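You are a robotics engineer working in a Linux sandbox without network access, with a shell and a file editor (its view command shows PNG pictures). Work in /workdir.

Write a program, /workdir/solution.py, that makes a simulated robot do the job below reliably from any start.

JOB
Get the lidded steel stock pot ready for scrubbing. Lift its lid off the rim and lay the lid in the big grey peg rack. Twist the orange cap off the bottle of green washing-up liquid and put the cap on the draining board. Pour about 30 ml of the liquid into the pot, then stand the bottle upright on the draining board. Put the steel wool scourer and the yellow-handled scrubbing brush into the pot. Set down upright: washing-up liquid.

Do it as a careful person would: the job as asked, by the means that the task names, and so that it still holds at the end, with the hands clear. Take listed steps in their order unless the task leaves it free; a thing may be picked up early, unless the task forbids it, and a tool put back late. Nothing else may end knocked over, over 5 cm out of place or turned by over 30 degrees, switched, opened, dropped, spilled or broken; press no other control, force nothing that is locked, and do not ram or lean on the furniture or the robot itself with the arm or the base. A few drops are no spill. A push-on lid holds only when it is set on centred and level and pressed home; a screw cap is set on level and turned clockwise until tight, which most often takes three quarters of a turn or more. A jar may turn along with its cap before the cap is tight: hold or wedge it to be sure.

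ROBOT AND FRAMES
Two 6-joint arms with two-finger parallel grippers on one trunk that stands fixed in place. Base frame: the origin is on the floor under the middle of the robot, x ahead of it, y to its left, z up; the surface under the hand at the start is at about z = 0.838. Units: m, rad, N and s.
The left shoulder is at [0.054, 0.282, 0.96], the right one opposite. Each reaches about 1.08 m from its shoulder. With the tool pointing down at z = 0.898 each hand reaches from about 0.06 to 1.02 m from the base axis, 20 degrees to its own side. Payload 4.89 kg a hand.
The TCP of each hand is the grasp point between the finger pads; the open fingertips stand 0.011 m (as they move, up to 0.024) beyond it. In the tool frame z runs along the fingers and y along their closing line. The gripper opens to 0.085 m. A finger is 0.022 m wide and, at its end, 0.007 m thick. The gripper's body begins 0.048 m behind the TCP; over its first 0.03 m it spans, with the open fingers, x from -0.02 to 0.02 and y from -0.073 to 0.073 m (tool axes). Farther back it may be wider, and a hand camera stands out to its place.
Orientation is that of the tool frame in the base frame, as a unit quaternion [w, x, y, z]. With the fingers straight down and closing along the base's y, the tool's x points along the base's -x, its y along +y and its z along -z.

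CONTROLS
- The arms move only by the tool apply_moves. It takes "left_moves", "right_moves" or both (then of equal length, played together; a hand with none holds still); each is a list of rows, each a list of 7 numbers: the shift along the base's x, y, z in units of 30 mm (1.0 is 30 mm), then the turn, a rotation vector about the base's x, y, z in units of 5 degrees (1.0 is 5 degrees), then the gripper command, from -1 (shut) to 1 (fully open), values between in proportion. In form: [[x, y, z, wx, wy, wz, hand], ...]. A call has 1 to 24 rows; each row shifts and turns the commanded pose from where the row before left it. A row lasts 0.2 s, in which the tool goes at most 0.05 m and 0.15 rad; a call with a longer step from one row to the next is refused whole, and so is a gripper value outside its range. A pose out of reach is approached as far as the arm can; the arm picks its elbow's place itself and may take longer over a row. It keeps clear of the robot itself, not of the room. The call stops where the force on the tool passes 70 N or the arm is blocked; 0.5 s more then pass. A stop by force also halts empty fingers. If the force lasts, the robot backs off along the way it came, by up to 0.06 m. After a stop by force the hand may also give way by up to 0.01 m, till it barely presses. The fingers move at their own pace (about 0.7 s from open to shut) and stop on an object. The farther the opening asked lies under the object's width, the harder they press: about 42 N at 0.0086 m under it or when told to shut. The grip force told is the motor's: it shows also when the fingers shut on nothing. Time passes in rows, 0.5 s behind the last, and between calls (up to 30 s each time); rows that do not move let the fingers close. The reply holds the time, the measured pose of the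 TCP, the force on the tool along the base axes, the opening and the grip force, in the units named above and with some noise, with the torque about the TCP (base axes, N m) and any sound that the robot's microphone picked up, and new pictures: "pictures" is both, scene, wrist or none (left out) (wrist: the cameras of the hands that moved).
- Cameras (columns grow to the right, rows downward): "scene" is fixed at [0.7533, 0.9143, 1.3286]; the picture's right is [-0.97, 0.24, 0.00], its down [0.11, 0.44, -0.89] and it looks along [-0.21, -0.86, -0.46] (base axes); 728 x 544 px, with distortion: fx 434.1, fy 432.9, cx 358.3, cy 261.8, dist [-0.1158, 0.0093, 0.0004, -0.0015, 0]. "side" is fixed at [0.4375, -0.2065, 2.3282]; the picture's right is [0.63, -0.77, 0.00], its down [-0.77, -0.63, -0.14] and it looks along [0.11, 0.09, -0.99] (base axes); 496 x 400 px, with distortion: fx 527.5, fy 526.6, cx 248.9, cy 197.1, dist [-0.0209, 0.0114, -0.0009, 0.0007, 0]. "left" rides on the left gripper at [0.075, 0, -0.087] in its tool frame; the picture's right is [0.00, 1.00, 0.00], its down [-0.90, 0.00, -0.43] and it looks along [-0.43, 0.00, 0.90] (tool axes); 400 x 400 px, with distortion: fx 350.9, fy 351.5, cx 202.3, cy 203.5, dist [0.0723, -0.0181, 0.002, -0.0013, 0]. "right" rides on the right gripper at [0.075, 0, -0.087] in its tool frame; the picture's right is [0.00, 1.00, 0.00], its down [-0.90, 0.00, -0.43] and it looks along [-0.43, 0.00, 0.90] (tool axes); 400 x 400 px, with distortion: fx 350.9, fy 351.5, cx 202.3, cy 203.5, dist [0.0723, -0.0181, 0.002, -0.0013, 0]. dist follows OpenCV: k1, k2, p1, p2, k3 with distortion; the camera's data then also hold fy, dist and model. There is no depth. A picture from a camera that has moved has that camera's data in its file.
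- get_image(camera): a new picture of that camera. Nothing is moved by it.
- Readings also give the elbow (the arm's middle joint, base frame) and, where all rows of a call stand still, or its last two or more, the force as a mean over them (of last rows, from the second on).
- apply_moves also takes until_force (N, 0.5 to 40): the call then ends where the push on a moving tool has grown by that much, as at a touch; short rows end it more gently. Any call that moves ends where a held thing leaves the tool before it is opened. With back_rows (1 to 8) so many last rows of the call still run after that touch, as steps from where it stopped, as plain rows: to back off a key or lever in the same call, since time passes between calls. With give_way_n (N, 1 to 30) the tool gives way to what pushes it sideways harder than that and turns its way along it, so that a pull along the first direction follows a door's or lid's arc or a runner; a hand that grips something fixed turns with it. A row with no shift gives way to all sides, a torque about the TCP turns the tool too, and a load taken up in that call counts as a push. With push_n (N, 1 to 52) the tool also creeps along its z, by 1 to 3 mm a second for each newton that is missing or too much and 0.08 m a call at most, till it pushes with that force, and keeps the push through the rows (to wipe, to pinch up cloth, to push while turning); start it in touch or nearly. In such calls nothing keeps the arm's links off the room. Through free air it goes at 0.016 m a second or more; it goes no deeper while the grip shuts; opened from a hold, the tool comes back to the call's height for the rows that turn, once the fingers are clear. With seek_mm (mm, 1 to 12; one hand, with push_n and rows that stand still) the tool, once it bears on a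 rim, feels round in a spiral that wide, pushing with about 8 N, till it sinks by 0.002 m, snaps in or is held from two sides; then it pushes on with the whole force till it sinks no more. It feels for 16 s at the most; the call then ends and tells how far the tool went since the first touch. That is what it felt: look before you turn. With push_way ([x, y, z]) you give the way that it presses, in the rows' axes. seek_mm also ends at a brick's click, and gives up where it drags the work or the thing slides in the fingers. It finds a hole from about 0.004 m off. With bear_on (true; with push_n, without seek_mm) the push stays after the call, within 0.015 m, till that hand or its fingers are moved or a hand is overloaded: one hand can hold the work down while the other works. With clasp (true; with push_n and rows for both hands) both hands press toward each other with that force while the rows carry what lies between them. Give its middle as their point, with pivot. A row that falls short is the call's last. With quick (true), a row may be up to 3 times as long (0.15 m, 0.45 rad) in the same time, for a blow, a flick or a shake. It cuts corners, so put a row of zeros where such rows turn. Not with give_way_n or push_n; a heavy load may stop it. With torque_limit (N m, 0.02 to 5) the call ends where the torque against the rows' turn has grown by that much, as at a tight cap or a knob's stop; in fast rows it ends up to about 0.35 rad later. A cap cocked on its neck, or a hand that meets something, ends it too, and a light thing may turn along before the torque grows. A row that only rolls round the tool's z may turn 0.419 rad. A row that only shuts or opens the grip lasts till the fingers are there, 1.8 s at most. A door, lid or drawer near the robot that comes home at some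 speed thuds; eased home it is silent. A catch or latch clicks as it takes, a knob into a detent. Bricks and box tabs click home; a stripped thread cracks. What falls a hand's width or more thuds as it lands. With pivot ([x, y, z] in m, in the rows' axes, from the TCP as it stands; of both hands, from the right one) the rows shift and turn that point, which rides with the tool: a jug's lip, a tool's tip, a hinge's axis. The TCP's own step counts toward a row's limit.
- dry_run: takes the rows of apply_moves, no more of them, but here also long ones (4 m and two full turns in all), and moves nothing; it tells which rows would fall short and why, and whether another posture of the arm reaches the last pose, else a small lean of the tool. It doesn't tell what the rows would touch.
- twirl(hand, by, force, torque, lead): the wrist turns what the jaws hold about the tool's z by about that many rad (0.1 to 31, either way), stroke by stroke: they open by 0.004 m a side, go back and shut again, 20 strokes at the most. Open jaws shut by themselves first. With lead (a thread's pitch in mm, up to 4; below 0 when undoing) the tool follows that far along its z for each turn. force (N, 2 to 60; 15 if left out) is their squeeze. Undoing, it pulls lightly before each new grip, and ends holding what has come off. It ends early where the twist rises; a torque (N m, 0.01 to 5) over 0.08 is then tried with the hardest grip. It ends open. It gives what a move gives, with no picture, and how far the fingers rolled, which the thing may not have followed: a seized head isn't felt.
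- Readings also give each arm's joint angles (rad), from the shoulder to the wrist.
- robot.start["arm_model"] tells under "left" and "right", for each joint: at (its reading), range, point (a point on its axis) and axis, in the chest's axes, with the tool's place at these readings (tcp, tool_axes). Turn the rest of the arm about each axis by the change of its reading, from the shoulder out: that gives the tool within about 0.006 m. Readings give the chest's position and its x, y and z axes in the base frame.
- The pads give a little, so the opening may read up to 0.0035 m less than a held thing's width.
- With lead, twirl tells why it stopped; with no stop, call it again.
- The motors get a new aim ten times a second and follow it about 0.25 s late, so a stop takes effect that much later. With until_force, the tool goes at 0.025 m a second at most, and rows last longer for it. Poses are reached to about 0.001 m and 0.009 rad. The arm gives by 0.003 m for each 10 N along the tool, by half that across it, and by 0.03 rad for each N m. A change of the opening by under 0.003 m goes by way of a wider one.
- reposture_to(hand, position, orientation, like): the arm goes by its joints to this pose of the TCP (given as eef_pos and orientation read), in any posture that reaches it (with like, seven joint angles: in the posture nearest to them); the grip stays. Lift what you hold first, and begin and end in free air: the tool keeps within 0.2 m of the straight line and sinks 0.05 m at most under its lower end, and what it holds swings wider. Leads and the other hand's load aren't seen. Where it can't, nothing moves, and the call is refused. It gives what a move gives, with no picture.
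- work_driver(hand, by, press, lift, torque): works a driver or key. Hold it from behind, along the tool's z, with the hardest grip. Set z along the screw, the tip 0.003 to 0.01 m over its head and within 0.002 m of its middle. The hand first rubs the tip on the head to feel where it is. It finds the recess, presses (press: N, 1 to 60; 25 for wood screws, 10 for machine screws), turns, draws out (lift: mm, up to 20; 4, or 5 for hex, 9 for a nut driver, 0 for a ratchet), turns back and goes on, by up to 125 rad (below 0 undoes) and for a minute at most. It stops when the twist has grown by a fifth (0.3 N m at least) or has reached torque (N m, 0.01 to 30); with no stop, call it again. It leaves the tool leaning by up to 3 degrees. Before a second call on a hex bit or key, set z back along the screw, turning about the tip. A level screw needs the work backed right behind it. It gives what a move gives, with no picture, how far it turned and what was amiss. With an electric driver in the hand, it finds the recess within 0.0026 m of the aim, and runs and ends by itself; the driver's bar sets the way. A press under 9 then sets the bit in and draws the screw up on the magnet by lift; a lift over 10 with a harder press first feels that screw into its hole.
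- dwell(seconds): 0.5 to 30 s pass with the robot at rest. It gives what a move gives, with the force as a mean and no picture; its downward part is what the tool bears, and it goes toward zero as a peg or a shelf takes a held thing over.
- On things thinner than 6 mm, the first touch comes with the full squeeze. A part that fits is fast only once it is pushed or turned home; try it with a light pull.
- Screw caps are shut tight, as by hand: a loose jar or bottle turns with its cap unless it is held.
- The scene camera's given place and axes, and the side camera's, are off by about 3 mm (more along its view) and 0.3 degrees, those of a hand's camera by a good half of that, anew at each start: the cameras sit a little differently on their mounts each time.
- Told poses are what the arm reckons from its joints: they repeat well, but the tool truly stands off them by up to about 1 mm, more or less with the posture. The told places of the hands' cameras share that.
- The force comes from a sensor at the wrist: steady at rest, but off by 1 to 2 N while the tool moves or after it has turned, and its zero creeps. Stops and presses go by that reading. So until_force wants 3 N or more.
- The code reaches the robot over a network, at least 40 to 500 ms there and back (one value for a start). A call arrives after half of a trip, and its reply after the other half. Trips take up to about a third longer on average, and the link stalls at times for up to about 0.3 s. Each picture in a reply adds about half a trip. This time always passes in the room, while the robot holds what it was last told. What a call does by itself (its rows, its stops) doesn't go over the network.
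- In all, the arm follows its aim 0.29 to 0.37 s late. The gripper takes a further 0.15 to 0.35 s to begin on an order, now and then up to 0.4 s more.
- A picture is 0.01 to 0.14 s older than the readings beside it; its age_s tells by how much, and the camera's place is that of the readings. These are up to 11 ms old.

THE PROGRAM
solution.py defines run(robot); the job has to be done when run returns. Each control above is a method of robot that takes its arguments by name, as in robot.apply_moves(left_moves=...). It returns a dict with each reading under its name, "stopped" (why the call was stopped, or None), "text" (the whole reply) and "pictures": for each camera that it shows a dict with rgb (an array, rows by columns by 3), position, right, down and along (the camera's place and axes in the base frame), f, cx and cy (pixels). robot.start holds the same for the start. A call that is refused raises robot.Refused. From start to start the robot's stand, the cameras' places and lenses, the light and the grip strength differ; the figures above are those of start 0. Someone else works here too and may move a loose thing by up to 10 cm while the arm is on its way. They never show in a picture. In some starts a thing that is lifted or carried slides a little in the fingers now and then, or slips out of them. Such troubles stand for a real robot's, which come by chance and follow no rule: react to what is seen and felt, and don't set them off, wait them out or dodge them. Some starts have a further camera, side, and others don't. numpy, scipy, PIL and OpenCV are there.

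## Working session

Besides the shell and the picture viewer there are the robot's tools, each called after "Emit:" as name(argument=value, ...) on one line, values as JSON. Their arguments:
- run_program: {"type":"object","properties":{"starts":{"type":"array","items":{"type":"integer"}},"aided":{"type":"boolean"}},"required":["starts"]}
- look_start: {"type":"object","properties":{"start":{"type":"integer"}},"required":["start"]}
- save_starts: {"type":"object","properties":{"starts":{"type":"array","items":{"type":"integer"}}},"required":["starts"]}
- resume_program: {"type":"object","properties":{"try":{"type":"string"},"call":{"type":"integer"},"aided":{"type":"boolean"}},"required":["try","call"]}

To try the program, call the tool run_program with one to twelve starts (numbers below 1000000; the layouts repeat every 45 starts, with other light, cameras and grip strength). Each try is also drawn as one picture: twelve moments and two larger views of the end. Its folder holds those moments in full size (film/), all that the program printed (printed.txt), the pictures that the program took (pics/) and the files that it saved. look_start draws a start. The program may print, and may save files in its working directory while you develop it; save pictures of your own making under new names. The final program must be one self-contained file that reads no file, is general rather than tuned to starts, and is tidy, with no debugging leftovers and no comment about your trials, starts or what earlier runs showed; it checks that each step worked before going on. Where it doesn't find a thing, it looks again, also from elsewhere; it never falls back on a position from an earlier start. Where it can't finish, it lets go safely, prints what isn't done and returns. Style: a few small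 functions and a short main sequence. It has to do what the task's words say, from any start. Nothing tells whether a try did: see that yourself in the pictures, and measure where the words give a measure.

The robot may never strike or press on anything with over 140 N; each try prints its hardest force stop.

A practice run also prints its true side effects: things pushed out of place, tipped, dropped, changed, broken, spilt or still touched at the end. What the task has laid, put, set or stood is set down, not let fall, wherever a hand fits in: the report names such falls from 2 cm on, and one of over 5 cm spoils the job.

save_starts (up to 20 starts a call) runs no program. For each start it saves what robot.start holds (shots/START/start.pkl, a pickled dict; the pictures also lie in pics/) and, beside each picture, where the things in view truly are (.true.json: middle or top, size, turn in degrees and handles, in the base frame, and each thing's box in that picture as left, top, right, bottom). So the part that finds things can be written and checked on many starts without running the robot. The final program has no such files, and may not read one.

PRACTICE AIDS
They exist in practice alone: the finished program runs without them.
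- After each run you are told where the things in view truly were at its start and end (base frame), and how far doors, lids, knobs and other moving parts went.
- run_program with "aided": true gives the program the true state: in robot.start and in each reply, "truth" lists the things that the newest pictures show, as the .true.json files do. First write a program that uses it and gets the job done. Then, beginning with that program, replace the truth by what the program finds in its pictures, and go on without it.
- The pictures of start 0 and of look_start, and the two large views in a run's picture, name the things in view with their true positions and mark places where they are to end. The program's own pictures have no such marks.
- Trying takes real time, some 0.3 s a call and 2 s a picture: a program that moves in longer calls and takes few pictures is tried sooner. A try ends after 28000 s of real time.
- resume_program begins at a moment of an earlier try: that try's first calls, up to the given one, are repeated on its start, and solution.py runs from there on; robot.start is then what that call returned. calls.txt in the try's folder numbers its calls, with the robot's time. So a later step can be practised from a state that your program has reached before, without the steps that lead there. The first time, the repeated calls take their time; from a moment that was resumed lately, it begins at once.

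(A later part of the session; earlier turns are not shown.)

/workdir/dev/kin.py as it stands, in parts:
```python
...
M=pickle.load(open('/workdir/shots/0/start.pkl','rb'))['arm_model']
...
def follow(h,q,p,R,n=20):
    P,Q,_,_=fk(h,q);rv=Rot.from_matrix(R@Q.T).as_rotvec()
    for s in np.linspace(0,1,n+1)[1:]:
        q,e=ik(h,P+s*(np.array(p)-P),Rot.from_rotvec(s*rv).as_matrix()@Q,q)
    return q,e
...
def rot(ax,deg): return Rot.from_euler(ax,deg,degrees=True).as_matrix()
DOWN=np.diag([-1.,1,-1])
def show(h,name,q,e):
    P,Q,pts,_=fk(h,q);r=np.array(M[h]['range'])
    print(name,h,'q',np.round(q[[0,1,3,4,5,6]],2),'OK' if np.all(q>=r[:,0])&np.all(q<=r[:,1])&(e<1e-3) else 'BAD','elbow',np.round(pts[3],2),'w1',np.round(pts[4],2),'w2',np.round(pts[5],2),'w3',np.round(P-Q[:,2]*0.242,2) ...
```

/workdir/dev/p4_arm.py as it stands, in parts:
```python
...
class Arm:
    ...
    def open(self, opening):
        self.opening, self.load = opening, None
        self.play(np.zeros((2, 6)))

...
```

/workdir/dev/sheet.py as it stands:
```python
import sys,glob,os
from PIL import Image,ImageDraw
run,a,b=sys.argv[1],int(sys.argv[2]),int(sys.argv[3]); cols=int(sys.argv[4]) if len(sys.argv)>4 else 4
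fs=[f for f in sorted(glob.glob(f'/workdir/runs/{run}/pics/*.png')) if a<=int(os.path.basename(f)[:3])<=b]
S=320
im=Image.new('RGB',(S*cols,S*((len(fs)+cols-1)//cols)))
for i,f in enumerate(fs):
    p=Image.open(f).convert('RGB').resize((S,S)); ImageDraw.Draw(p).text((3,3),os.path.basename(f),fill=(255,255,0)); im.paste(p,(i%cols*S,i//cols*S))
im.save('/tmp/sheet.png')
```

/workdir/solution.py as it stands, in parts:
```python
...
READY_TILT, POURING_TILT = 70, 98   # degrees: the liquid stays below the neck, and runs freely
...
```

```bash
cd /workdir; dev/lg 023_start303 put_brush end | cut -c1-330; grep -h "STOP" runs/023_start303/log.txt
```

```text
[16 370.8] mv l [0.5226, 0.262, 1.0284] F [-1.2, -1.3, 0.4] gap 0.0 STOP stopped in row 9 (left hand): the held thing left the tool; the commanded pose is now the measured one NOTE heard: thud
```

```bash
cd /workdir; cut -c1-200 runs/023_start303/log.txt | tail -28; grep -B6 -A1 "held thing left" runs/0[01]*/log.txt | grep -v "TRUE stock\|TRUE grey\|TRUE wash" | grep "held thing left" | cut -c1-150
```

```text
[9 356.2]   TRUE steel wool scourer [0.561, 0.328, 0.571] -75.0 2
[9 356.2] FIND brush ok 0.91 [0.415  0.0854 0.84  ] yaw -88.6 tilt 0.0 cpu 0.2
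[10 358.3]   TRUE steel wool scourer [0.552, 0.348, 0.573] -83.0 3
[10 358.3] mv l [0.4147, 0.0848, 0.9588] F [0.4, -0.4, -0.4] gap 0.0451  
[11 358.3]   TRUE steel wool scourer [0.548, 0.343, 0.571] -76.0 3
[11 358.3] FIND brush ok 0.92 [0.415  0.0851 0.84  ] yaw -88.4 tilt 0.0 cpu 0.2
[12 362.9]   TRUE steel wool scourer [0.544, 0.342, 0.571] -79.0 5
[12 362.9] mv l [0.415, 0.0849, 0.9047] F [-0.4, 0.1, 0.4] gap 0.0451  
[13 365.1]   TRUE steel wool scourer [0.577, 0.359, 0.574] 168.0 173
[13 365.1]   TRUE scrubbing brush [0.416, 0.076, 0.882] -89.0 2
[13 365.1] mv l [0.4149, 0.0849, 0.9048] F [0.3, -0.5, 0.8] gap 0.0255  
[14 367.6]   TRUE steel wool scourer [0.573, 0.375, 0.573] 155.0 175
[14 367.6]   TRUE scrubbing brush [0.416, 0.077, 1.001] -89.0 2
[14 367.6] mv l [0.4152, 0.0855, 1.0243] F [-0.1, -0.2, -1.3] gap 0.0255  
[15 367.6]   TRUE steel wool scourer [0.57, 0.381, 0.573] 154.0 176
[15 367.6] FIND pot's rim MISS 0.31 [0.6044 0.3718 0.7457] yaw 0.1 tilt 1.4 cpu 0.2
[16 370.8]   TRUE steel wool scourer [0.573, 0.371, 0.572] 153.0 177
[16 370.8]   TRUE scrubbing brush [0.519, 0.224, 0.574] 145.0 106
[16 370.8] mv l [0.5226, 0.262, 1.0284] F [-1.2, -1.3, 0.4] gap 0.0 STOP stopped in row 9 (left hand): the held thing left the tool; the commanded pose is now the measured one NOTE heard: thud
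[16 370.8] TROUBLE the brush is not in the fingers
[17 372.7] dwell l [0.5233, 0.2621, 1.0267] F [0.1, 0.0, -0.6] gap 0.0  
[18 374.5] mv r [0.3204, -0.3299, 1.1997] F [-3.3, -2.8, -0.6] gap 0.0847  
[19 376.4] dwell l [0.5234, 0.2622, 1.0266] F [0.2, 0.0, 0.3] gap 0.0  
[20 378.5] mv l [0.5234, 0.2622, 1.0267] F [0.1, 0.1, -0.2] gap 0.0451  
[21 384.1] mv l [0.5273, 0.2621, 1.1161] F [-0.1, -0.2, -0.6] gap 0.0451  
[22 385.3] mv l [0.5276, 0.2618, 1.1298] F [0.2, -0.3, -0.4] gap 0.0451  
[23 387.2] mv l [0.5001, 0.3394, 1.2199] F [0.0, -0.7, -0.7] gap 0.0451  
[23 387.2] ===== end real 1754
runs/012_start10/log.txt:[77 150.6] mv l [0.6111, 0.3237, 0.9938] F [0.0, -1.0, -0.3] gap 0.0 STOP stopped in row 8 (left hand): the held thing left t
runs/012_start2/log.txt:[157 311.0] mv l [0.4864, 0.2527, 0.9833] F [0.3, -0.4, -0.3] gap 0.0 STOP stopped in row 5 (left hand): the held thing left t
runs/015_start113/log.txt:[165 343.2] mv l [0.403, 0.0857, 1.0092] F [0.1, -0.4, 0.1] gap 0.0 STOP stopped in row 7 (left hand): the held thing left t
```

```bash
cd /workdir; cat dev/kin.py; cat dev/k3.py | head -60; cat dev/off.py
```

```text
import numpy as np, pickle
from scipy.spatial.transform import Rotation as Rot
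M=pickle.load(open('/workdir/shots/0/start.pkl','rb'))['arm_model']
CH=np.array([0,0,0.96])
def fk(h,q):
    m=M[h];R=np.eye(3);t=np.zeros(3);pts=[];axs=[]
    for i in range(7):
        a=np.array(m['axis'][i]);p=np.array(m['point'][i])
        pts.append(R@p+t+CH);axs.append(R@a)
        if np.linalg.norm(a)<.5: continue
        r=Rot.from_rotvec(a/np.linalg.norm(a)*(q[i]-m['at'][i])).as_matrix()
        t=t+R@(p-r@p);R=R@r
    return R@np.array(m['tcp'])+t+CH,R@np.array(m['tool_axes']).T,np.array(pts),np.array(axs)
def ik(h,p,R,q):
    q=np.array(q,float)
    for _ in range(60):
        P,Q,pts,axs=fk(h,q)
        e=np.r_[p-P,Rot.from_matrix(R@Q.T).as_rotvec()]
        if np.linalg.norm(e)<1e-5: break
        J=np.vstack([np.cross(axs,P-pts).T,axs.T])
        dq=J.T@np.linalg.solve(J@J.T+1e-5*np.eye(6),e)
        q+=dq*min(1,0.3/np.abs(dq).max())
    return q,np.linalg.norm(e)
def follow(h,q,p,R,n=20):
    P,Q,_,_=fk(h,q);rv=Rot.from_matrix(R@Q.T).as_rotvec()
    for s in np.linspace(0,1,n+1)[1:]:
        q,e=ik(h,P+s*(np.array(p)-P),Rot.from_rotvec(s*rv).as_matrix()@Q,q)
    return q,e
def frame(z,x):
    z=np.array(z,float);z/=np.linalg.norm(z);x=np.array(x,float);x-=z*(x@z);x/=np.linalg.norm(x)
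    return np.stack([x,np.cross(z,x),z],1)
def rot(ax,deg): return Rot.from_euler(ax,deg,degrees=True).as_matrix()
DOWN=np.diag([-1.,1,-1])
def show(h,name,q,e):
    P,Q,pts,_=fk(h,q);r=np.array(M[h]['range'])
    print(name,h,'q',np.round(q[[0,1,3,4,5,6]],2),'OK' if np.all(q>=r[:,0])&np.all(q<=r[:,1])&(e<1e-3) else 'BAD','elbow',np.round(pts[3],2),'w1',np.round(pts[4],2),'w2',np.round(pts[5],2),'w3',np.round(P-Q[:,2]*0.242,2),'cam',np.round(P+Q@[.075,0,-.087],2))
from kin import *
q0,_=follow('left',M['left']['at'],[.7,.2,1.05],DOWN)
AL=rot('z',-90)
for nm,p,R in [('up',[.8,.014,z],DOWN) for z in(.86,.99,1.02,1.05,1.08)]+[('x+',[.825,.014,z],DOWN) for z in(.86,.93,.99)]+[('side',[.8,.114,z],DOWN) for z in(.99,1.1,1.13)]+[('yaw-150',[.8,.014,.86],rot('z',-150)@DOWN),('drag far',[.88,-.02,.89],rot('xy',[-8,-18])@AL@DOWN),('drag far up',[.86,-.01,.95],rot('xy',[-8,-18])@AL@DOWN),('drag near',[.72,-.03,.89],rot('xy',[-10,18])@AL@DOWN),('sink',[.81,.19,.57],DOWN),('sinkup',[.81,.19,1.1],DOWN)]:
    q,e=follow('left',q0,p,R);show('left',f'{nm} {p}',q,e)
from common import *
import time,itertools
exec(open('/workdir/dev/p1_geometry.py').read()+open('/workdir/dev/p2_pictures.py').read()+open('/workdir/dev/p3_things.py').read())
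Colour=namedtuple('Colour','hue spread saturation value')
CAM=Pose([.075,0,-.087],np.array([[0,1,0],[-.902,0,-.432],[-.432,0,.902]]).T)
def fingers(tool,gap):
    return [tool.place([[x,s*(gap/2+y),z] for x in(-.013,.013) for y,z in ((-.002,.026-gap*.15),(.012,.026-gap*.15),(.04,-.03),(-.008,-.03))]) for s in(-1,1)]
def mk(c,gap=.085,hand=True):
    v=View(c)
    if hand and c['rgb'].shape[0]==400==c['rgb'].shape[1]:
        t=v.pose@CAM.inverse();v=View(c,fingers(t,gap));v.tool=t
    v.name=c.get('name','');return v
def draw(v,edges=(),masks=(),t=''):
    im=(np.clip(v.rgb,0,1)*255).astype(np.uint8);im[~v.seen]=im[~v.seen]//2+np.array([0,0,60],np.uint8)
    for m,col in zip(masks,[(255,0,255),(0,255,255),(255,0,0)]):
        cs,_=cv2.findContours(m.astype(np.uint8),cv2.RETR_LIST,cv2.CHAIN_APPROX_NONE);cv2.drawContours(im,cs,-1,col,1)
    for e in edges:
        for u in v.pixels(e): cv2.circle(im,tuple(int(x) for x in np.round(u)),1,(255,0,0),-1)
    return label(im,t or v.name)
DY=[0,.1,.05]
def P(run,n): return pic(glob.glob(f'/workdir/runs/{run}/pics/{n}*.png')[0])
def Q(s,n,run='010',ref=1):
    """picture of start s that corresponds (by order) to picture n of the reference start"""
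    f=lambda k:[p for p in sorted(glob.glob(f'/workdir/runs/{run}_start{k}/pics/*.png')) if '/000_' not in p]
    i=[os.path.basename(p)[:3] for p in f(ref)].index(n);c=pic(f(s)[i]);c['name']=f'{s}/{n}';return c
```

```bash
cd /workdir; ls runs/022_start303/film; python -c "
from PIL import Image
im=Image.open('runs/022_start303/film/08_324s.png');print(im.size)"
```

```text
00_0s.png
01_26s.png
02_52s.png
03_111s.png
04_140s.png
05_172s.png
06_216s.png
07_269s.png
08_324s.png
09_432s.png
10_533s.png
11_631s.png
(640, 400)
```

View /workdir/runs/022_start303/film/08_324s.png

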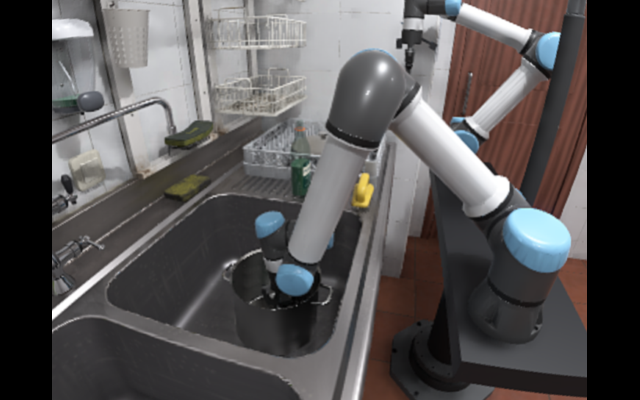

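```bash
cd /workdir; for d in runs/01[2-5]_* runs/02[01]_*; do [ -f $d/log.txt ] || continue; n=$(sed -n '/== put_brush/,$p' $d/log.txt | grep -c "TRUE steel"); w=$(grep -c "^READY_TILT=20" $d/solution.py); echo -n "$(basename $d) dry=$w n=$n; "; done; echo; sed -n '/== put_brush/,$p' runs/015_start110/log.txt | grep "TRUE steel\|mv l" | cut -c1-100 | head -50
```

```text
012_start10 dry=1 n=0; 012_start11 dry=1 n=0; 012_start12 dry=1 n=0; 012_start13 dry=1 n=0; 012_start14 dry=1 n=0; 012_start15 dry=1 n=0; 012_start2 dry=1 n=0; 012_start7 dry=1 n=0; 012_start8 dry=1 n=0; 012_start9 dry=1 n=0; 013_start1 dry=1 n=0; 013_start10 dry=1 n=0; 013_start11 dry=1 n=0; 013_start12 dry=1 n=0; 013_start13 dry=1 n=0; 013_start2 dry=1 n=0; 013_start3 dry=1 n=0; 013_start8 dry=1 n=0; 013_start9 dry=1 n=0; 014_start0 dry=0 n=0; 014_start1 dry=0 n=0; 014_start12 dry=0 n=0; 014_start13 dry=0 n=0; 014_start3 dry=0 n=0; 014_start4 dry=0 n=0; 014_start5 dry=0 n=0; 014_start6 dry=0 n=0; 014_start8 dry=0 n=10; 014_start9 dry=0 n=0; 015_start110 dry=0 n=25; 015_start111 dry=0 n=25; 015_start112 dry=0 n=1; 015_start113 dry=0 n=0; 015_start114 dry=0 n=18; 015_start115 dry=0 n=3; 015_start116 dry=0 n=24; 015_start117 dry=0 n=1; 015_start118 dry=0 n=5; 015_start3 dry=0 n=0; 015_start4 dry=0 n=0; 015_start6 dry=0 n=0; 020_start12 dry=0 n=0; 020_start3 dry=0 n=0; 020_start4 dry=0 n=0; 020_start5 dry=0 n=0; 020_start6 dry=0 n=0; 020_start9 dry=0 n=0; 021_start14 dry=1 n=0; 021_start3 dry=1 n=0; 021_start4 dry=1 n=0; 021_start5 dry=1 n=0; 021_start6 dry=1 n=0; 021_start9 dry=1 n=0; 
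[151 318.7]   TRUE steel wool scourer [0.573, 0.331, 0.572] -18.0 4
[151 318.7] mv l [0.5967, 0.3644, 0.9984] F [-0.4, -0.1, -0.4] gap 0.0763  
[152 318.7]   TRUE steel wool scourer [0.557, 0.337, 0.571] -16.0 3
[153 322.9]   TRUE steel wool scourer [0.587, 0.326, 0.578] -51.0 8
[153 322.9] mv l [0.5967, 0.3643, 0.9984] F [-0.1, 0.0, -0.5] gap 0.0451  
[154 324.6]   TRUE steel wool scourer [0.555, 0.322, 0.572] -57.0 5
[154 324.6] mv l [0.597, 0.3642, 1.1301] F [-0.4, 0.9, -1.0] gap 0.0451  
[155 327.9]   TRUE steel wool scourer [0.56, 0.322, 0.572] -34.0 3
[155 327.9] mv l [0.4131, 0.0879, 1.1297] F [5.8, 1.4, -1.6] gap 0.0451  
[156 329.4]   TRUE steel wool scourer [0.553, 0.32, 0.571] -41.0 5
[156 329.4] mv l [0.4141, 0.0879, 1.0385] F [4.8, -0.1, -1.1] gap 0.0451  
[157 329.4]   TRUE steel wool scourer [0.548, 0.333, 0.572] -47.0 5
[158 331.2]   TRUE steel wool scourer [0.542, 0.343, 0.572] -47.0 6
[158 331.2] mv l [0.4188, 0.0886, 1.0377] F [5.1, 1.1, -1.5] gap 0.0451  
[159 331.2]   TRUE steel wool scourer [0.556, 0.334, 0.571] -43.0 2
[160 333.2]   TRUE steel wool scourer [0.565, 0.325, 0.572] -56.0 1
[160 333.2] mv l [0.4193, 0.0876, 0.9682] F [5.0, 0.5, -1.5] gap 0.0451  
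[161 333.2]   TRUE steel wool scourer [0.563, 0.323, 0.571] -54.0 1
[162 337.5]   TRUE steel wool scourer [0.595, 0.327, 0.573] -67.0 2
[162 337.5] mv l [0.4191, 0.0875, 0.9133] F [-0.5, 0.6, 0.7] gap 0.0451  
[163 339.6]   TRUE steel wool scourer [0.595, 0.328, 0.573] -69.0 3
[163 339.6] mv l [0.4192, 0.0875, 0.9134] F [0.0, 0.9, 1.1] gap 0.0255  
[164 341.9]   TRUE steel wool scourer [0.582, 0.32, 0.572] -85.0 3
[164 341.9] mv l [0.4181, 0.0885, 1.0334] F [-0.7, 0.3, -1.3] gap 0.0255  
[165 341.9]   TRUE steel wool scourer [0.58, 0.318, 0.572] -87.0 3
[166 345.9]   TRUE steel wool scourer [0.57, 0.316, 0.572] -70.0 4
[166 345.9] mv l [0.5854, 0.3846, 1.0385] F [-5.5, 0.3, 0.2] gap 0.0255  
[167 347.8]   TRUE steel wool scourer [0.552, 0.33, 0.571] -76.0 4
[167 347.8] mv l [0.5965, 0.3908, 0.8574] F [-5.0, 0.0, -0.2] gap 0.0255  
[168 353.5]   TRUE steel wool scourer [0.555, 0.324, 0.571] -59.0 6
[168 353.5] mv l [0.6013, 0.393, 0.761] F [0.2, -0.2, -1.1] gap 0.0255  
[169 359.2]   TRUE steel wool scourer [0.545, 0.356, 0.571] -64.0 1
[169 359.2] mv l [0.6058, 0.3952, 0.6655] F [-0.9, 0.0, -1.7] gap 0.0255  
[170 361.0]   TRUE steel wool scourer [0.544, 0.325, 0.575] -57.0 10
[170 361.0] mv l [0.6062, 0.396, 0.6561] F [1.1, -0.1, -1.7] gap 0.0255 STOP stopped in row 5 (left 
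[171 362.9]   TRUE steel wool scourer [0.554, 0.33, 0.571] -46.0 2
[171 362.9] mv l [0.6065, 0.3962, 0.6562] F [0.7, -0.8, -0.1] gap 0.0455  
[172 364.2]   TRUE steel wool scourer [0.567, 0.321, 0.571] -62.0 1
[172 364.2] mv l [0.6073, 0.3945, 0.6962] F [0.6, -0.2, -0.7] gap 0.0455  
[173 366.4]   TRUE steel wool scourer [0.555, 0.325, 0.572] -32.0 3
[173 366.4] mv l [0.5933, 0.3876, 0.9159] F [0.3, -0.3, -1.1] gap 0.0455  
[174 367.9]   TRUE steel wool scourer [0.561, 0.315, 0.571] -25.0 3
[174 367.9] mv l [0.5967, 0.3628, 0.9977] F [-0.4, 0.4, 0.4] gap 0.0455  
[175 367.9]   TRUE steel wool scourer [0.57, 0.321, 0.572] -54.0 1
```

```bash
cd /workdir; for d in runs/01[45]_* runs/011_* runs/010_*; do [ -f $d/log.txt ] || continue; n=$(sed -n '/== put_brush/,$p' $d/log.txt | grep -c "TRUE steel"); echo "$(basename $d) levels=$(grep -c LEVEL $d/log.txt) pb=$(grep -c '== put_brush' $d/log.txt) n=$n $(grep 'TRUE steel' $d/log.txt | tail -1 | cut -d' ' -f1,2,9-) pot $(grep 'TRUE stock pot \[' $d/log.txt | tail -1 | cut -d' ' -f8-)"; done; ls runs/022_start300/pics/*left.png | tail -7
```

```text
014_start0 levels=5 pb=0 n=0 [0 0.0] [0.8, 0.01, 0.854] 0.0 0 pot [0.604, 0.317, 0.65] 0.0 3
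014_start1 levels=3 pb=1 n=0 [150 336.5] [0.6, 0.357, 0.572] -9.0 3 pot [0.604, 0.417, 0.65] 0.0 3
014_start12 levels=7 pb=1 n=0 [262 478.7] [0.57, 0.221, 0.57] 31.0 3 pot [0.576, 0.283, 0.649] 9.0 3
014_start13 levels=3 pb=1 n=0 [149 281.8] [0.594, 0.362, 0.571] 12.0 3 pot [0.604, 0.417, 0.65] 0.0 3
014_start3 levels=5 pb=0 n=0 [0 0.0] [0.8, 0.01, 0.854] 0.0 0 pot [0.604, 0.317, 0.65] 0.0 3
014_start4 levels=5 pb=0 n=0 [0 0.0] [0.8, 0.11, 0.854] 0.0 0 pot [0.604, 0.417, 0.65] 0.0 3
014_start5 levels=5 pb=0 n=0 [0 0.0] [0.8, 0.06, 0.854] 0.0 0 pot [0.604, 0.367, 0.65] 0.0 3
014_start6 levels=5 pb=0 n=0 [0 0.0] [0.8, 0.01, 0.854] 0.0 0 pot [0.604, 0.317, 0.65] 0.0 3
014_start8 levels=3 pb=1 n=10 [168 308.6] [0.567, 0.305, 0.57] -19.0 3 pot [0.604, 0.367, 0.65] 0.0 3
014_start9 levels=7 pb=0 n=0 [0 0.0] [0.8, 0.01, 0.854] 0.0 0 pot [0.604, 0.317, 0.65] 0.0 3
015_start110 levels=3 pb=1 n=25 [175 367.9] [0.57, 0.321, 0.572] -54.0 1 pot [0.604, 0.367, 0.65] 0.0 3
015_start111 levels=3 pb=1 n=25 [175 339.0] [0.558, 0.267, 0.572] -56.0 178 pot [0.604, 0.317, 0.65] 0.0 3
015_start112 levels=3 pb=1 n=1 [172 328.4] [0.598, 0.376, 0.573] 1.0 3 pot [0.604, 0.417, 0.65] 0.0 3
015_start113 levels=3 pb=1 n=0 [146 310.4] [0.603, 0.314, 0.572] 0.0 3 pot [0.604, 0.367, 0.65] 0.0 3
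015_start114 levels=3 pb=1 n=18 [169 389.8] [0.59, 0.266, 0.571] 23.0 3 pot [0.604, 0.317, 0.65] 0.0 3
015_start115 levels=3 pb=1 n=3 [173 402.1] [0.604, 0.367, 0.572] 11.0 3 pot [0.604, 0.417, 0.65] 0.0 3
015_start116 levels=3 pb=1 n=24 [176 358.4] [0.548, 0.342, 0.571] -42.0 5 pot [0.604, 0.367, 0.65] 0.0 3
015_start117 levels=5 pb=1 n=1 [202 456.1] [0.6, 0.364, 0.572] -22.0 3 pot [0.604, 0.417, 0.65] 0.0 3
015_start118 levels=3 pb=1 n=5 [221 401.0] [0.596, 0.343, 0.574] -15.0 3 pot [0.604, 0.367, 0.65] 0.0 3
015_start3 levels=2 pb=0 n=0 [0 0.0] [0.8, 0.01, 0.854] 0.0 0 pot [0.604, 0.317, 0.65] 0.0 3
015_start4 levels=2 pb=0 n=0 [0 0.0] [0.8, 0.11, 0.854] 0.0 0 pot [0.604, 0.417, 0.65] 0.0 3
015_start6 levels=2 pb=0 n=0 [0 0.0] [0.8, 0.01, 0.854] 0.0 0 pot [0.604, 0.317, 0.65] 0.0 3
011_start1 levels=3 pb=1 n=0 [150 314.8] [0.646, 0.42, 0.576] 96.0 3 pot [0.604, 0.417, 0.65] 0.0 3
011_start2 levels=3 pb=0 n=0 [152 288.3] [0.656, 0.376, 0.577] 90.0 3 pot [0.607, 0.368, 0.65] 1.0 3
011_start3 levels=3 pb=0 n=0 [0 0.0] [0.8, 0.01, 0.854] 0.0 0 pot [0.604, 0.317, 0.65] 0.0 3
runs/022_start300/pics/162_left.png
runs/022_start300/pics/183_left.png
runs/022_start300/pics/186_left.png
runs/022_start300/pics/191_left.png
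runs/022_start300/pics/193_left.png
runs/022_start300/pics/195_left.png
runs/022_start300/pics/211_left.png
```

```bash
cd /workdir; for s in 112 115 117 113; do tail -14 runs/015_start$s/log.txt | grep "TRUE scrub\|mv l" | cut -c1-100; echo; done; grep -n "TRUE steel\|STOP\|TROUBLE" runs/011_start2/log.txt | tail -8 | cut -c1-200; grep -n -A12 "^def put_scourer" runs/011_start2/solution.py
```

```text
[169 319.3]   TRUE scrubbing brush [0.614, 0.446, 0.727] 0.0 3
[169 319.3] mv l [0.6041, 0.4453, 0.7592] F [0.0, 0.5, -1.3] gap 0.0256  
[170 324.8]   TRUE scrubbing brush [0.619, 0.449, 0.631] 0.0 3
[170 324.8] mv l [0.6093, 0.4477, 0.6629] F [0.1, -0.2, -1.5] gap 0.0256  
[171 326.9]   TRUE scrubbing brush [0.621, 0.45, 0.609] 0.0 2
[171 326.9] mv l [0.6108, 0.4485, 0.6412] F [0.4, 1.0, -1.5] gap 0.0256 STOP stopped in row 8 (left 
[172 328.4]   TRUE scrubbing brush [0.599, 0.447, 0.601] 4.0 3
[172 328.4] mv l [0.6101, 0.4483, 0.6413] F [-0.5, 0.1, 0.0] gap 0.0457  
[173 329.6] mv l [0.6119, 0.4476, 0.6817] F [0.1, 0.3, 0.4] gap 0.0454  
[174 331.6] mv l [0.601, 0.4423, 0.9013] F [-0.1, 0.3, -0.6] gap 0.0454  
[175 332.9] mv l [0.598, 0.4128, 0.9956] F [0.3, 0.5, -0.1] gap 0.0454  

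[169 394.2] mv l [0.6104, 0.449, 0.6662] F [-0.4, 0.6, -1.2] gap 0.0256  
[170 396.6]   TRUE scrubbing brush [0.62, 0.451, 0.611] 0.0 3
[170 396.6] mv l [0.6112, 0.4492, 0.6467] F [0.4, -0.2, -0.3] gap 0.0256 STOP stopped in row 7 (left
[171 398.4]   TRUE scrubbing brush [0.605, 0.458, 0.603] -18.0 4
[171 398.4] mv l [0.6112, 0.4492, 0.6468] F [-0.1, -0.5, 0.3] gap 0.0456  
[172 399.9]   TRUE scrubbing brush [0.598, 0.456, 0.602] -9.0 3
[172 399.9] mv l [0.6129, 0.4487, 0.6869] F [-0.3, 0.3, -0.1] gap 0.0456  
[173 402.1] mv l [0.6026, 0.4442, 0.9063] F [-0.1, -0.3, -0.4] gap 0.0456  
[174 403.8] mv l [0.5992, 0.4149, 1.0003] F [0.3, -0.7, 0.4] gap 0.0456  

[199 446.3]   TRUE scrubbing brush [0.614, 0.447, 0.722] 0.0 4
[199 446.3] mv l [0.607, 0.4455, 0.7601] F [0.0, 0.1, -1.3] gap 0.0257  
[200 452.2]   TRUE scrubbing brush [0.619, 0.449, 0.625] 0.0 4
[200 452.2] mv l [0.6117, 0.4478, 0.664] F [-0.2, 0.2, -1.3] gap 0.0257  
[201 454.3]   TRUE scrubbing brush [0.62, 0.449, 0.611] 0.0 4
[201 454.3] mv l [0.6128, 0.448, 0.6498] F [0.0, 0.0, -1.0] gap 0.0257 STOP stopped in row 6 (left h
[202 456.1]   TRUE scrubbing brush [0.605, 0.452, 0.602] -4.0 3
[202 456.1] mv l [0.6129, 0.448, 0.6499] F [0.2, -0.4, 0.0] gap 0.0456  
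[203 457.6] mv l [0.614, 0.4473, 0.6892] F [0.1, -0.2, -0.1] gap 0.0456  
[204 459.8] mv l [0.6044, 0.442, 0.9093] F [0.1, -0.4, -0.1] gap 0.0456  
[205 461.5] mv l [0.6005, 0.4145, 0.9975] F [-0.6, -0.1, -0.5] gap 0.0456  

[211 424.6] mv l [0.6, 0.3898, 0.8598] F [-1.7, -2.2, -0.6] gap 0.0257  
[212 430.3]   TRUE scrubbing brush [0.613, 0.394, 0.728] 0.0 4
[212 430.3] mv l [0.6046, 0.3929, 0.7635] F [-0.1, 0.3, -1.2] gap 0.0257  
[213 436.0]   TRUE scrubbing brush [0.618, 0.397, 0.632] 0.0 4
[213 436.0] mv l [0.6093, 0.3956, 0.6679] F [-0.1, 0.0, -1.1] gap 0.0257  
[214 438.3]   TRUE scrubbing brush [0.619, 0.397, 0.611] 0.0 4
[214 438.3] mv l [0.61, 0.3959, 0.6468] F [-0.2, -0.2, -1.7] gap 0.0257 STOP stopped in row 7 (left 
[215 440.2]   TRUE scrubbing brush [0.606, 0.395, 0.602] -2.0 3
[215 440.2] mv l [0.6101, 0.3958, 0.6468] F [0.0, 0.2, -0.3] gap 0.0456  
[216 441.5] mv l [0.6126, 0.3945, 0.6867] F [0.0, 0.3, -0.9] gap 0.0456  
[217 443.6] mv l [0.6014, 0.3891, 0.9071] F [-0.6, 0.1, -0.6] gap 0.0456  
[218 445.1] mv l [0.5987, 0.3619, 1.0005] F [-0.6, 0.3, -0.9] gap 0.0456  

200:[149 282.9]   TRUE steel wool scourer [0.653, 0.375, 0.577] 89.0 4
201:[149 282.9] mv l [0.649, 0.3792, 0.588] F [0.3, 0.4, 1.2] gap 0.0637 STOP stopped in row 10 (left hand): the force on the tool changed by as much as was asked; the commanded pose now lies on the r
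203:[151 286.6] mv l [0.6555, 0.3801, 0.6064] F [-3.8, -1.2, -2.5] gap 0.0765 STOP stopped in row 2 (left hand): the arm was blocked (forearm on something outside); the commanded pose is now the measu
204:[151 286.6] TROUBLE the left hand fell short: stopped in row 2 (left hand): the arm was blocked (forearm on something outside); the commanded pose is now the measured one
206:[152 288.3]   TRUE steel wool scourer [0.656, 0.376, 0.577] 90.0 3
229:[173 327.1] TROUBLE the scourer is not to be seen
251:[194 364.4] TROUBLE the scourer is not to be seen
273:[215 402.2] TROUBLE the scourer is not to be seen
654:def put_scourer(job):
655-    left, lean = job.left, turn("x", -8)    # the lean keeps the open fingers off the rack
656-
657-    def grip(scourer):
658-        return Pose(scourer.at + [0, -0.002, 0.009], lean @ turn("z", (scourer.yaw + 90) % 180 - 90) @ DOWN)
659-
660-    find_pot(job)
661-    left.open(WIDE_OPEN)
662-    board = job.spot(FREE_BOARD, BOARD_Z + 0.017)
663-    scourer = locate(left, SCOURER, board, (0.24, 0.05), Pose(board.at + [0.12, 0.12, 0.27], lean @ DOWN))
664-    left.travel(grip(scourer).back(0.2))
665-    for distance in (0.11, 0.05):
666-        scourer = close_in(left, SCOURER, scourer, lambda pose: grip(pose).back(distance))
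```

```bash
cd /workdir; grep -n -A14 "^def lower_into_pot" runs/011_start2/solution.py; grep -n "lower_into_pot(" runs/011_start2/solution.py; sed -n 196,204p runs/011_start2/log.txt | cut -c1-120; cat > dev/k4.py <<'E'
from kin import *
q0,_=follow('left',M['left']['at'],[.6,.3,1.05],DOWN)
for dy in (0,.1):
  for nm,p,R in [('cur scourer',[.573,.292+dy,.581],rot('y',-3)@rot('z',-68)@rot('x',-12)@rot('y',5)@DOWN),('cur brush',[.636,.33+dy,.625],rot('y',-3)@rot('z',-68)@rot('y',5)@DOWN),('up vertical',[.645,.33+dy,.585],rot('y',-3)@rot('z',-68)@DOWN),('up 5',[.645,.33+dy,.585],rot('y',-8)@rot('z',-68)@DOWN),('016 scourer',[.62,.277+dy,.583],rot('y',-3)@rot('x',-12)@rot('y',5)@DOWN),('+y scourer',[.63,.36+dy,.583],rot('y',-3)@rot('z',-25)@rot('x',12)@rot('y',5)@DOWN)]:
    q,e=follow('left',q0,p,R);show('left',f'{nm}',q,e)
E
cd dev; python k4.py | sed 's/ left q.*OK//'
```

```text
643:def lower_into_pot(job, yaw, hand, opening):
644-    """Set the load down on the pot's floor; the hand's pose is given on that floor, turned by the yaw."""
645-    left, axis = job.left, job.pot.axes[:, 2]
646-    goal = job.pot @ Pose([0, 0, -POT_DEPTH], turn("z", yaw)) @ hand
647-    confirm_pot(job)
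648-    left.move(goal + 0.42 * axis, goal + (POT_DEPTH + 0.03) * axis)
649-    left.touch(goal)
650-    left.release(opening, back=0.04)
651-    left.move(left.pose + 0.22 * axis)
652-
653-
654-def put_scourer(job):
655-    left, lean = job.left, turn("x", -8)    # the lean keeps the open fingers off the rack
656-
657-    def grip(scourer):
643:def lower_into_pot(job, yaw, hand, opening):
670:    lower_into_pot(job, 90, Pose([0.012, -0.042, 0.026], turn("x", -12) @ turn("y", 5) @ DOWN), 0.076)
684:    lower_into_pot(job, -90, hand, 0.045)
[147 274.5]   TRUE steel wool scourer [0.646, 0.373, 0.703] 88.0 6
[147 274.5] mv l [0.6418, 0.3765, 0.7148] F [-0.1, -0.3, 0.3] gap 0.0637  
[148 280.1]   TRUE steel wool scourer [0.651, 0.375, 0.608] 88.0 6
[148 280.1] mv l [0.6469, 0.3791, 0.6189] F [0.3, -0.1, -0.2] gap 0.0637  
[149 282.9]   TRUE steel wool scourer [0.653, 0.375, 0.577] 89.0 4
[149 282.9] mv l [0.649, 0.3792, 0.588] F [0.3, 0.4, 1.2] gap 0.0637 STOP stopped in row 10 (left hand): the force on th
[150 284.9] mv l [0.6492, 0.3793, 0.5883] F [0.2, -0.1, -0.2] gap 0.0768  NOTE the left forearm leant on something, up t
[151 286.6] mv l [0.6555, 0.3801, 0.6064] F [-3.8, -1.2, -2.5] gap 0.0765 STOP stopped in row 2 (left hand): the arm was
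[151 286.6] TROUBLE the left hand fell short: stopped in row 2 (left hand): the arm was blocked (forearm on something ou
cur scourer elbow [0.4  0.42 1.21] w1 [0.52 0.42 0.84] w2 [0.52 0.29 0.84] w3 [0.61 0.29 0.82] cam [0.56 0.36 0.67]
cur brush elbow [0.39 0.43 1.23] w1 [0.53 0.43 0.86] w2 [0.53 0.31 0.86] w3 [0.63 0.31 0.87] cam [0.61 0.39 0.72]
up vertical elbow [0.41 0.44 1.2 ] w1 [0.52 0.45 0.82] w2 [0.53 0.32 0.82] w3 [0.63 0.33 0.83] cam [0.61 0.4  0.67]
up 5 elbow [0.41 0.44 1.19] w1 [0.5  0.45 0.81] w2 [0.51 0.32 0.81] w3 [0.61 0.33 0.82] cam [0.61 0.4  0.67]
016 scourer elbow [0.41 0.44 1.2 ] w1 [0.52 0.45 0.82] w2 [0.53 0.32 0.82] w3 [0.63 0.33 0.82] cam [0.55 0.3  0.67]
+y scourer elbow [0.42 0.43 1.19] w1 [0.51 0.43 0.81] w2 [0.52 0.3  0.81] w3 [0.62 0.31 0.82] cam [0.56 0.37 0.67]
cur scourer elbow [0.4  0.48 1.22] w1 [0.49 0.5  0.84] w2 [0.52 0.37 0.84] w3 [0.61 0.39 0.82] cam [0.56 0.46 0.67]
cur brush elbow [0.38 0.48 1.23] w1 [0.51 0.51 0.86] w2 [0.53 0.39 0.86] w3 [0.63 0.41 0.87] cam [0.61 0.49 0.72]
up vertical elbow [0.4 0.5 1.2] w1 [0.5  0.53 0.82] w2 [0.54 0.4  0.82] w3 [0.63 0.43 0.83] cam [0.61 0.5  0.67]
up 5 elbow [0.4  0.51 1.19] w1 [0.48 0.53 0.81] w2 [0.52 0.4  0.81] w3 [0.61 0.43 0.82] cam [0.61 0.5  0.67]
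016 scourer elbow [0.4  0.5  1.21] w1 [0.5  0.53 0.83] w2 [0.53 0.4  0.83] w3 [0.63 0.43 0.82] cam [0.55 0.4  0.67]
+y scourer elbow [0.41 0.49 1.19] w1 [0.49 0.51 0.81] w2 [0.52 0.38 0.81] w3 [0.62 0.41 0.82] cam [0.56 0.47 0.67]
```

```bash
cd /workdir; python dev/sheet.py 022_start303 220 233 3
```

```text
(no output)
```

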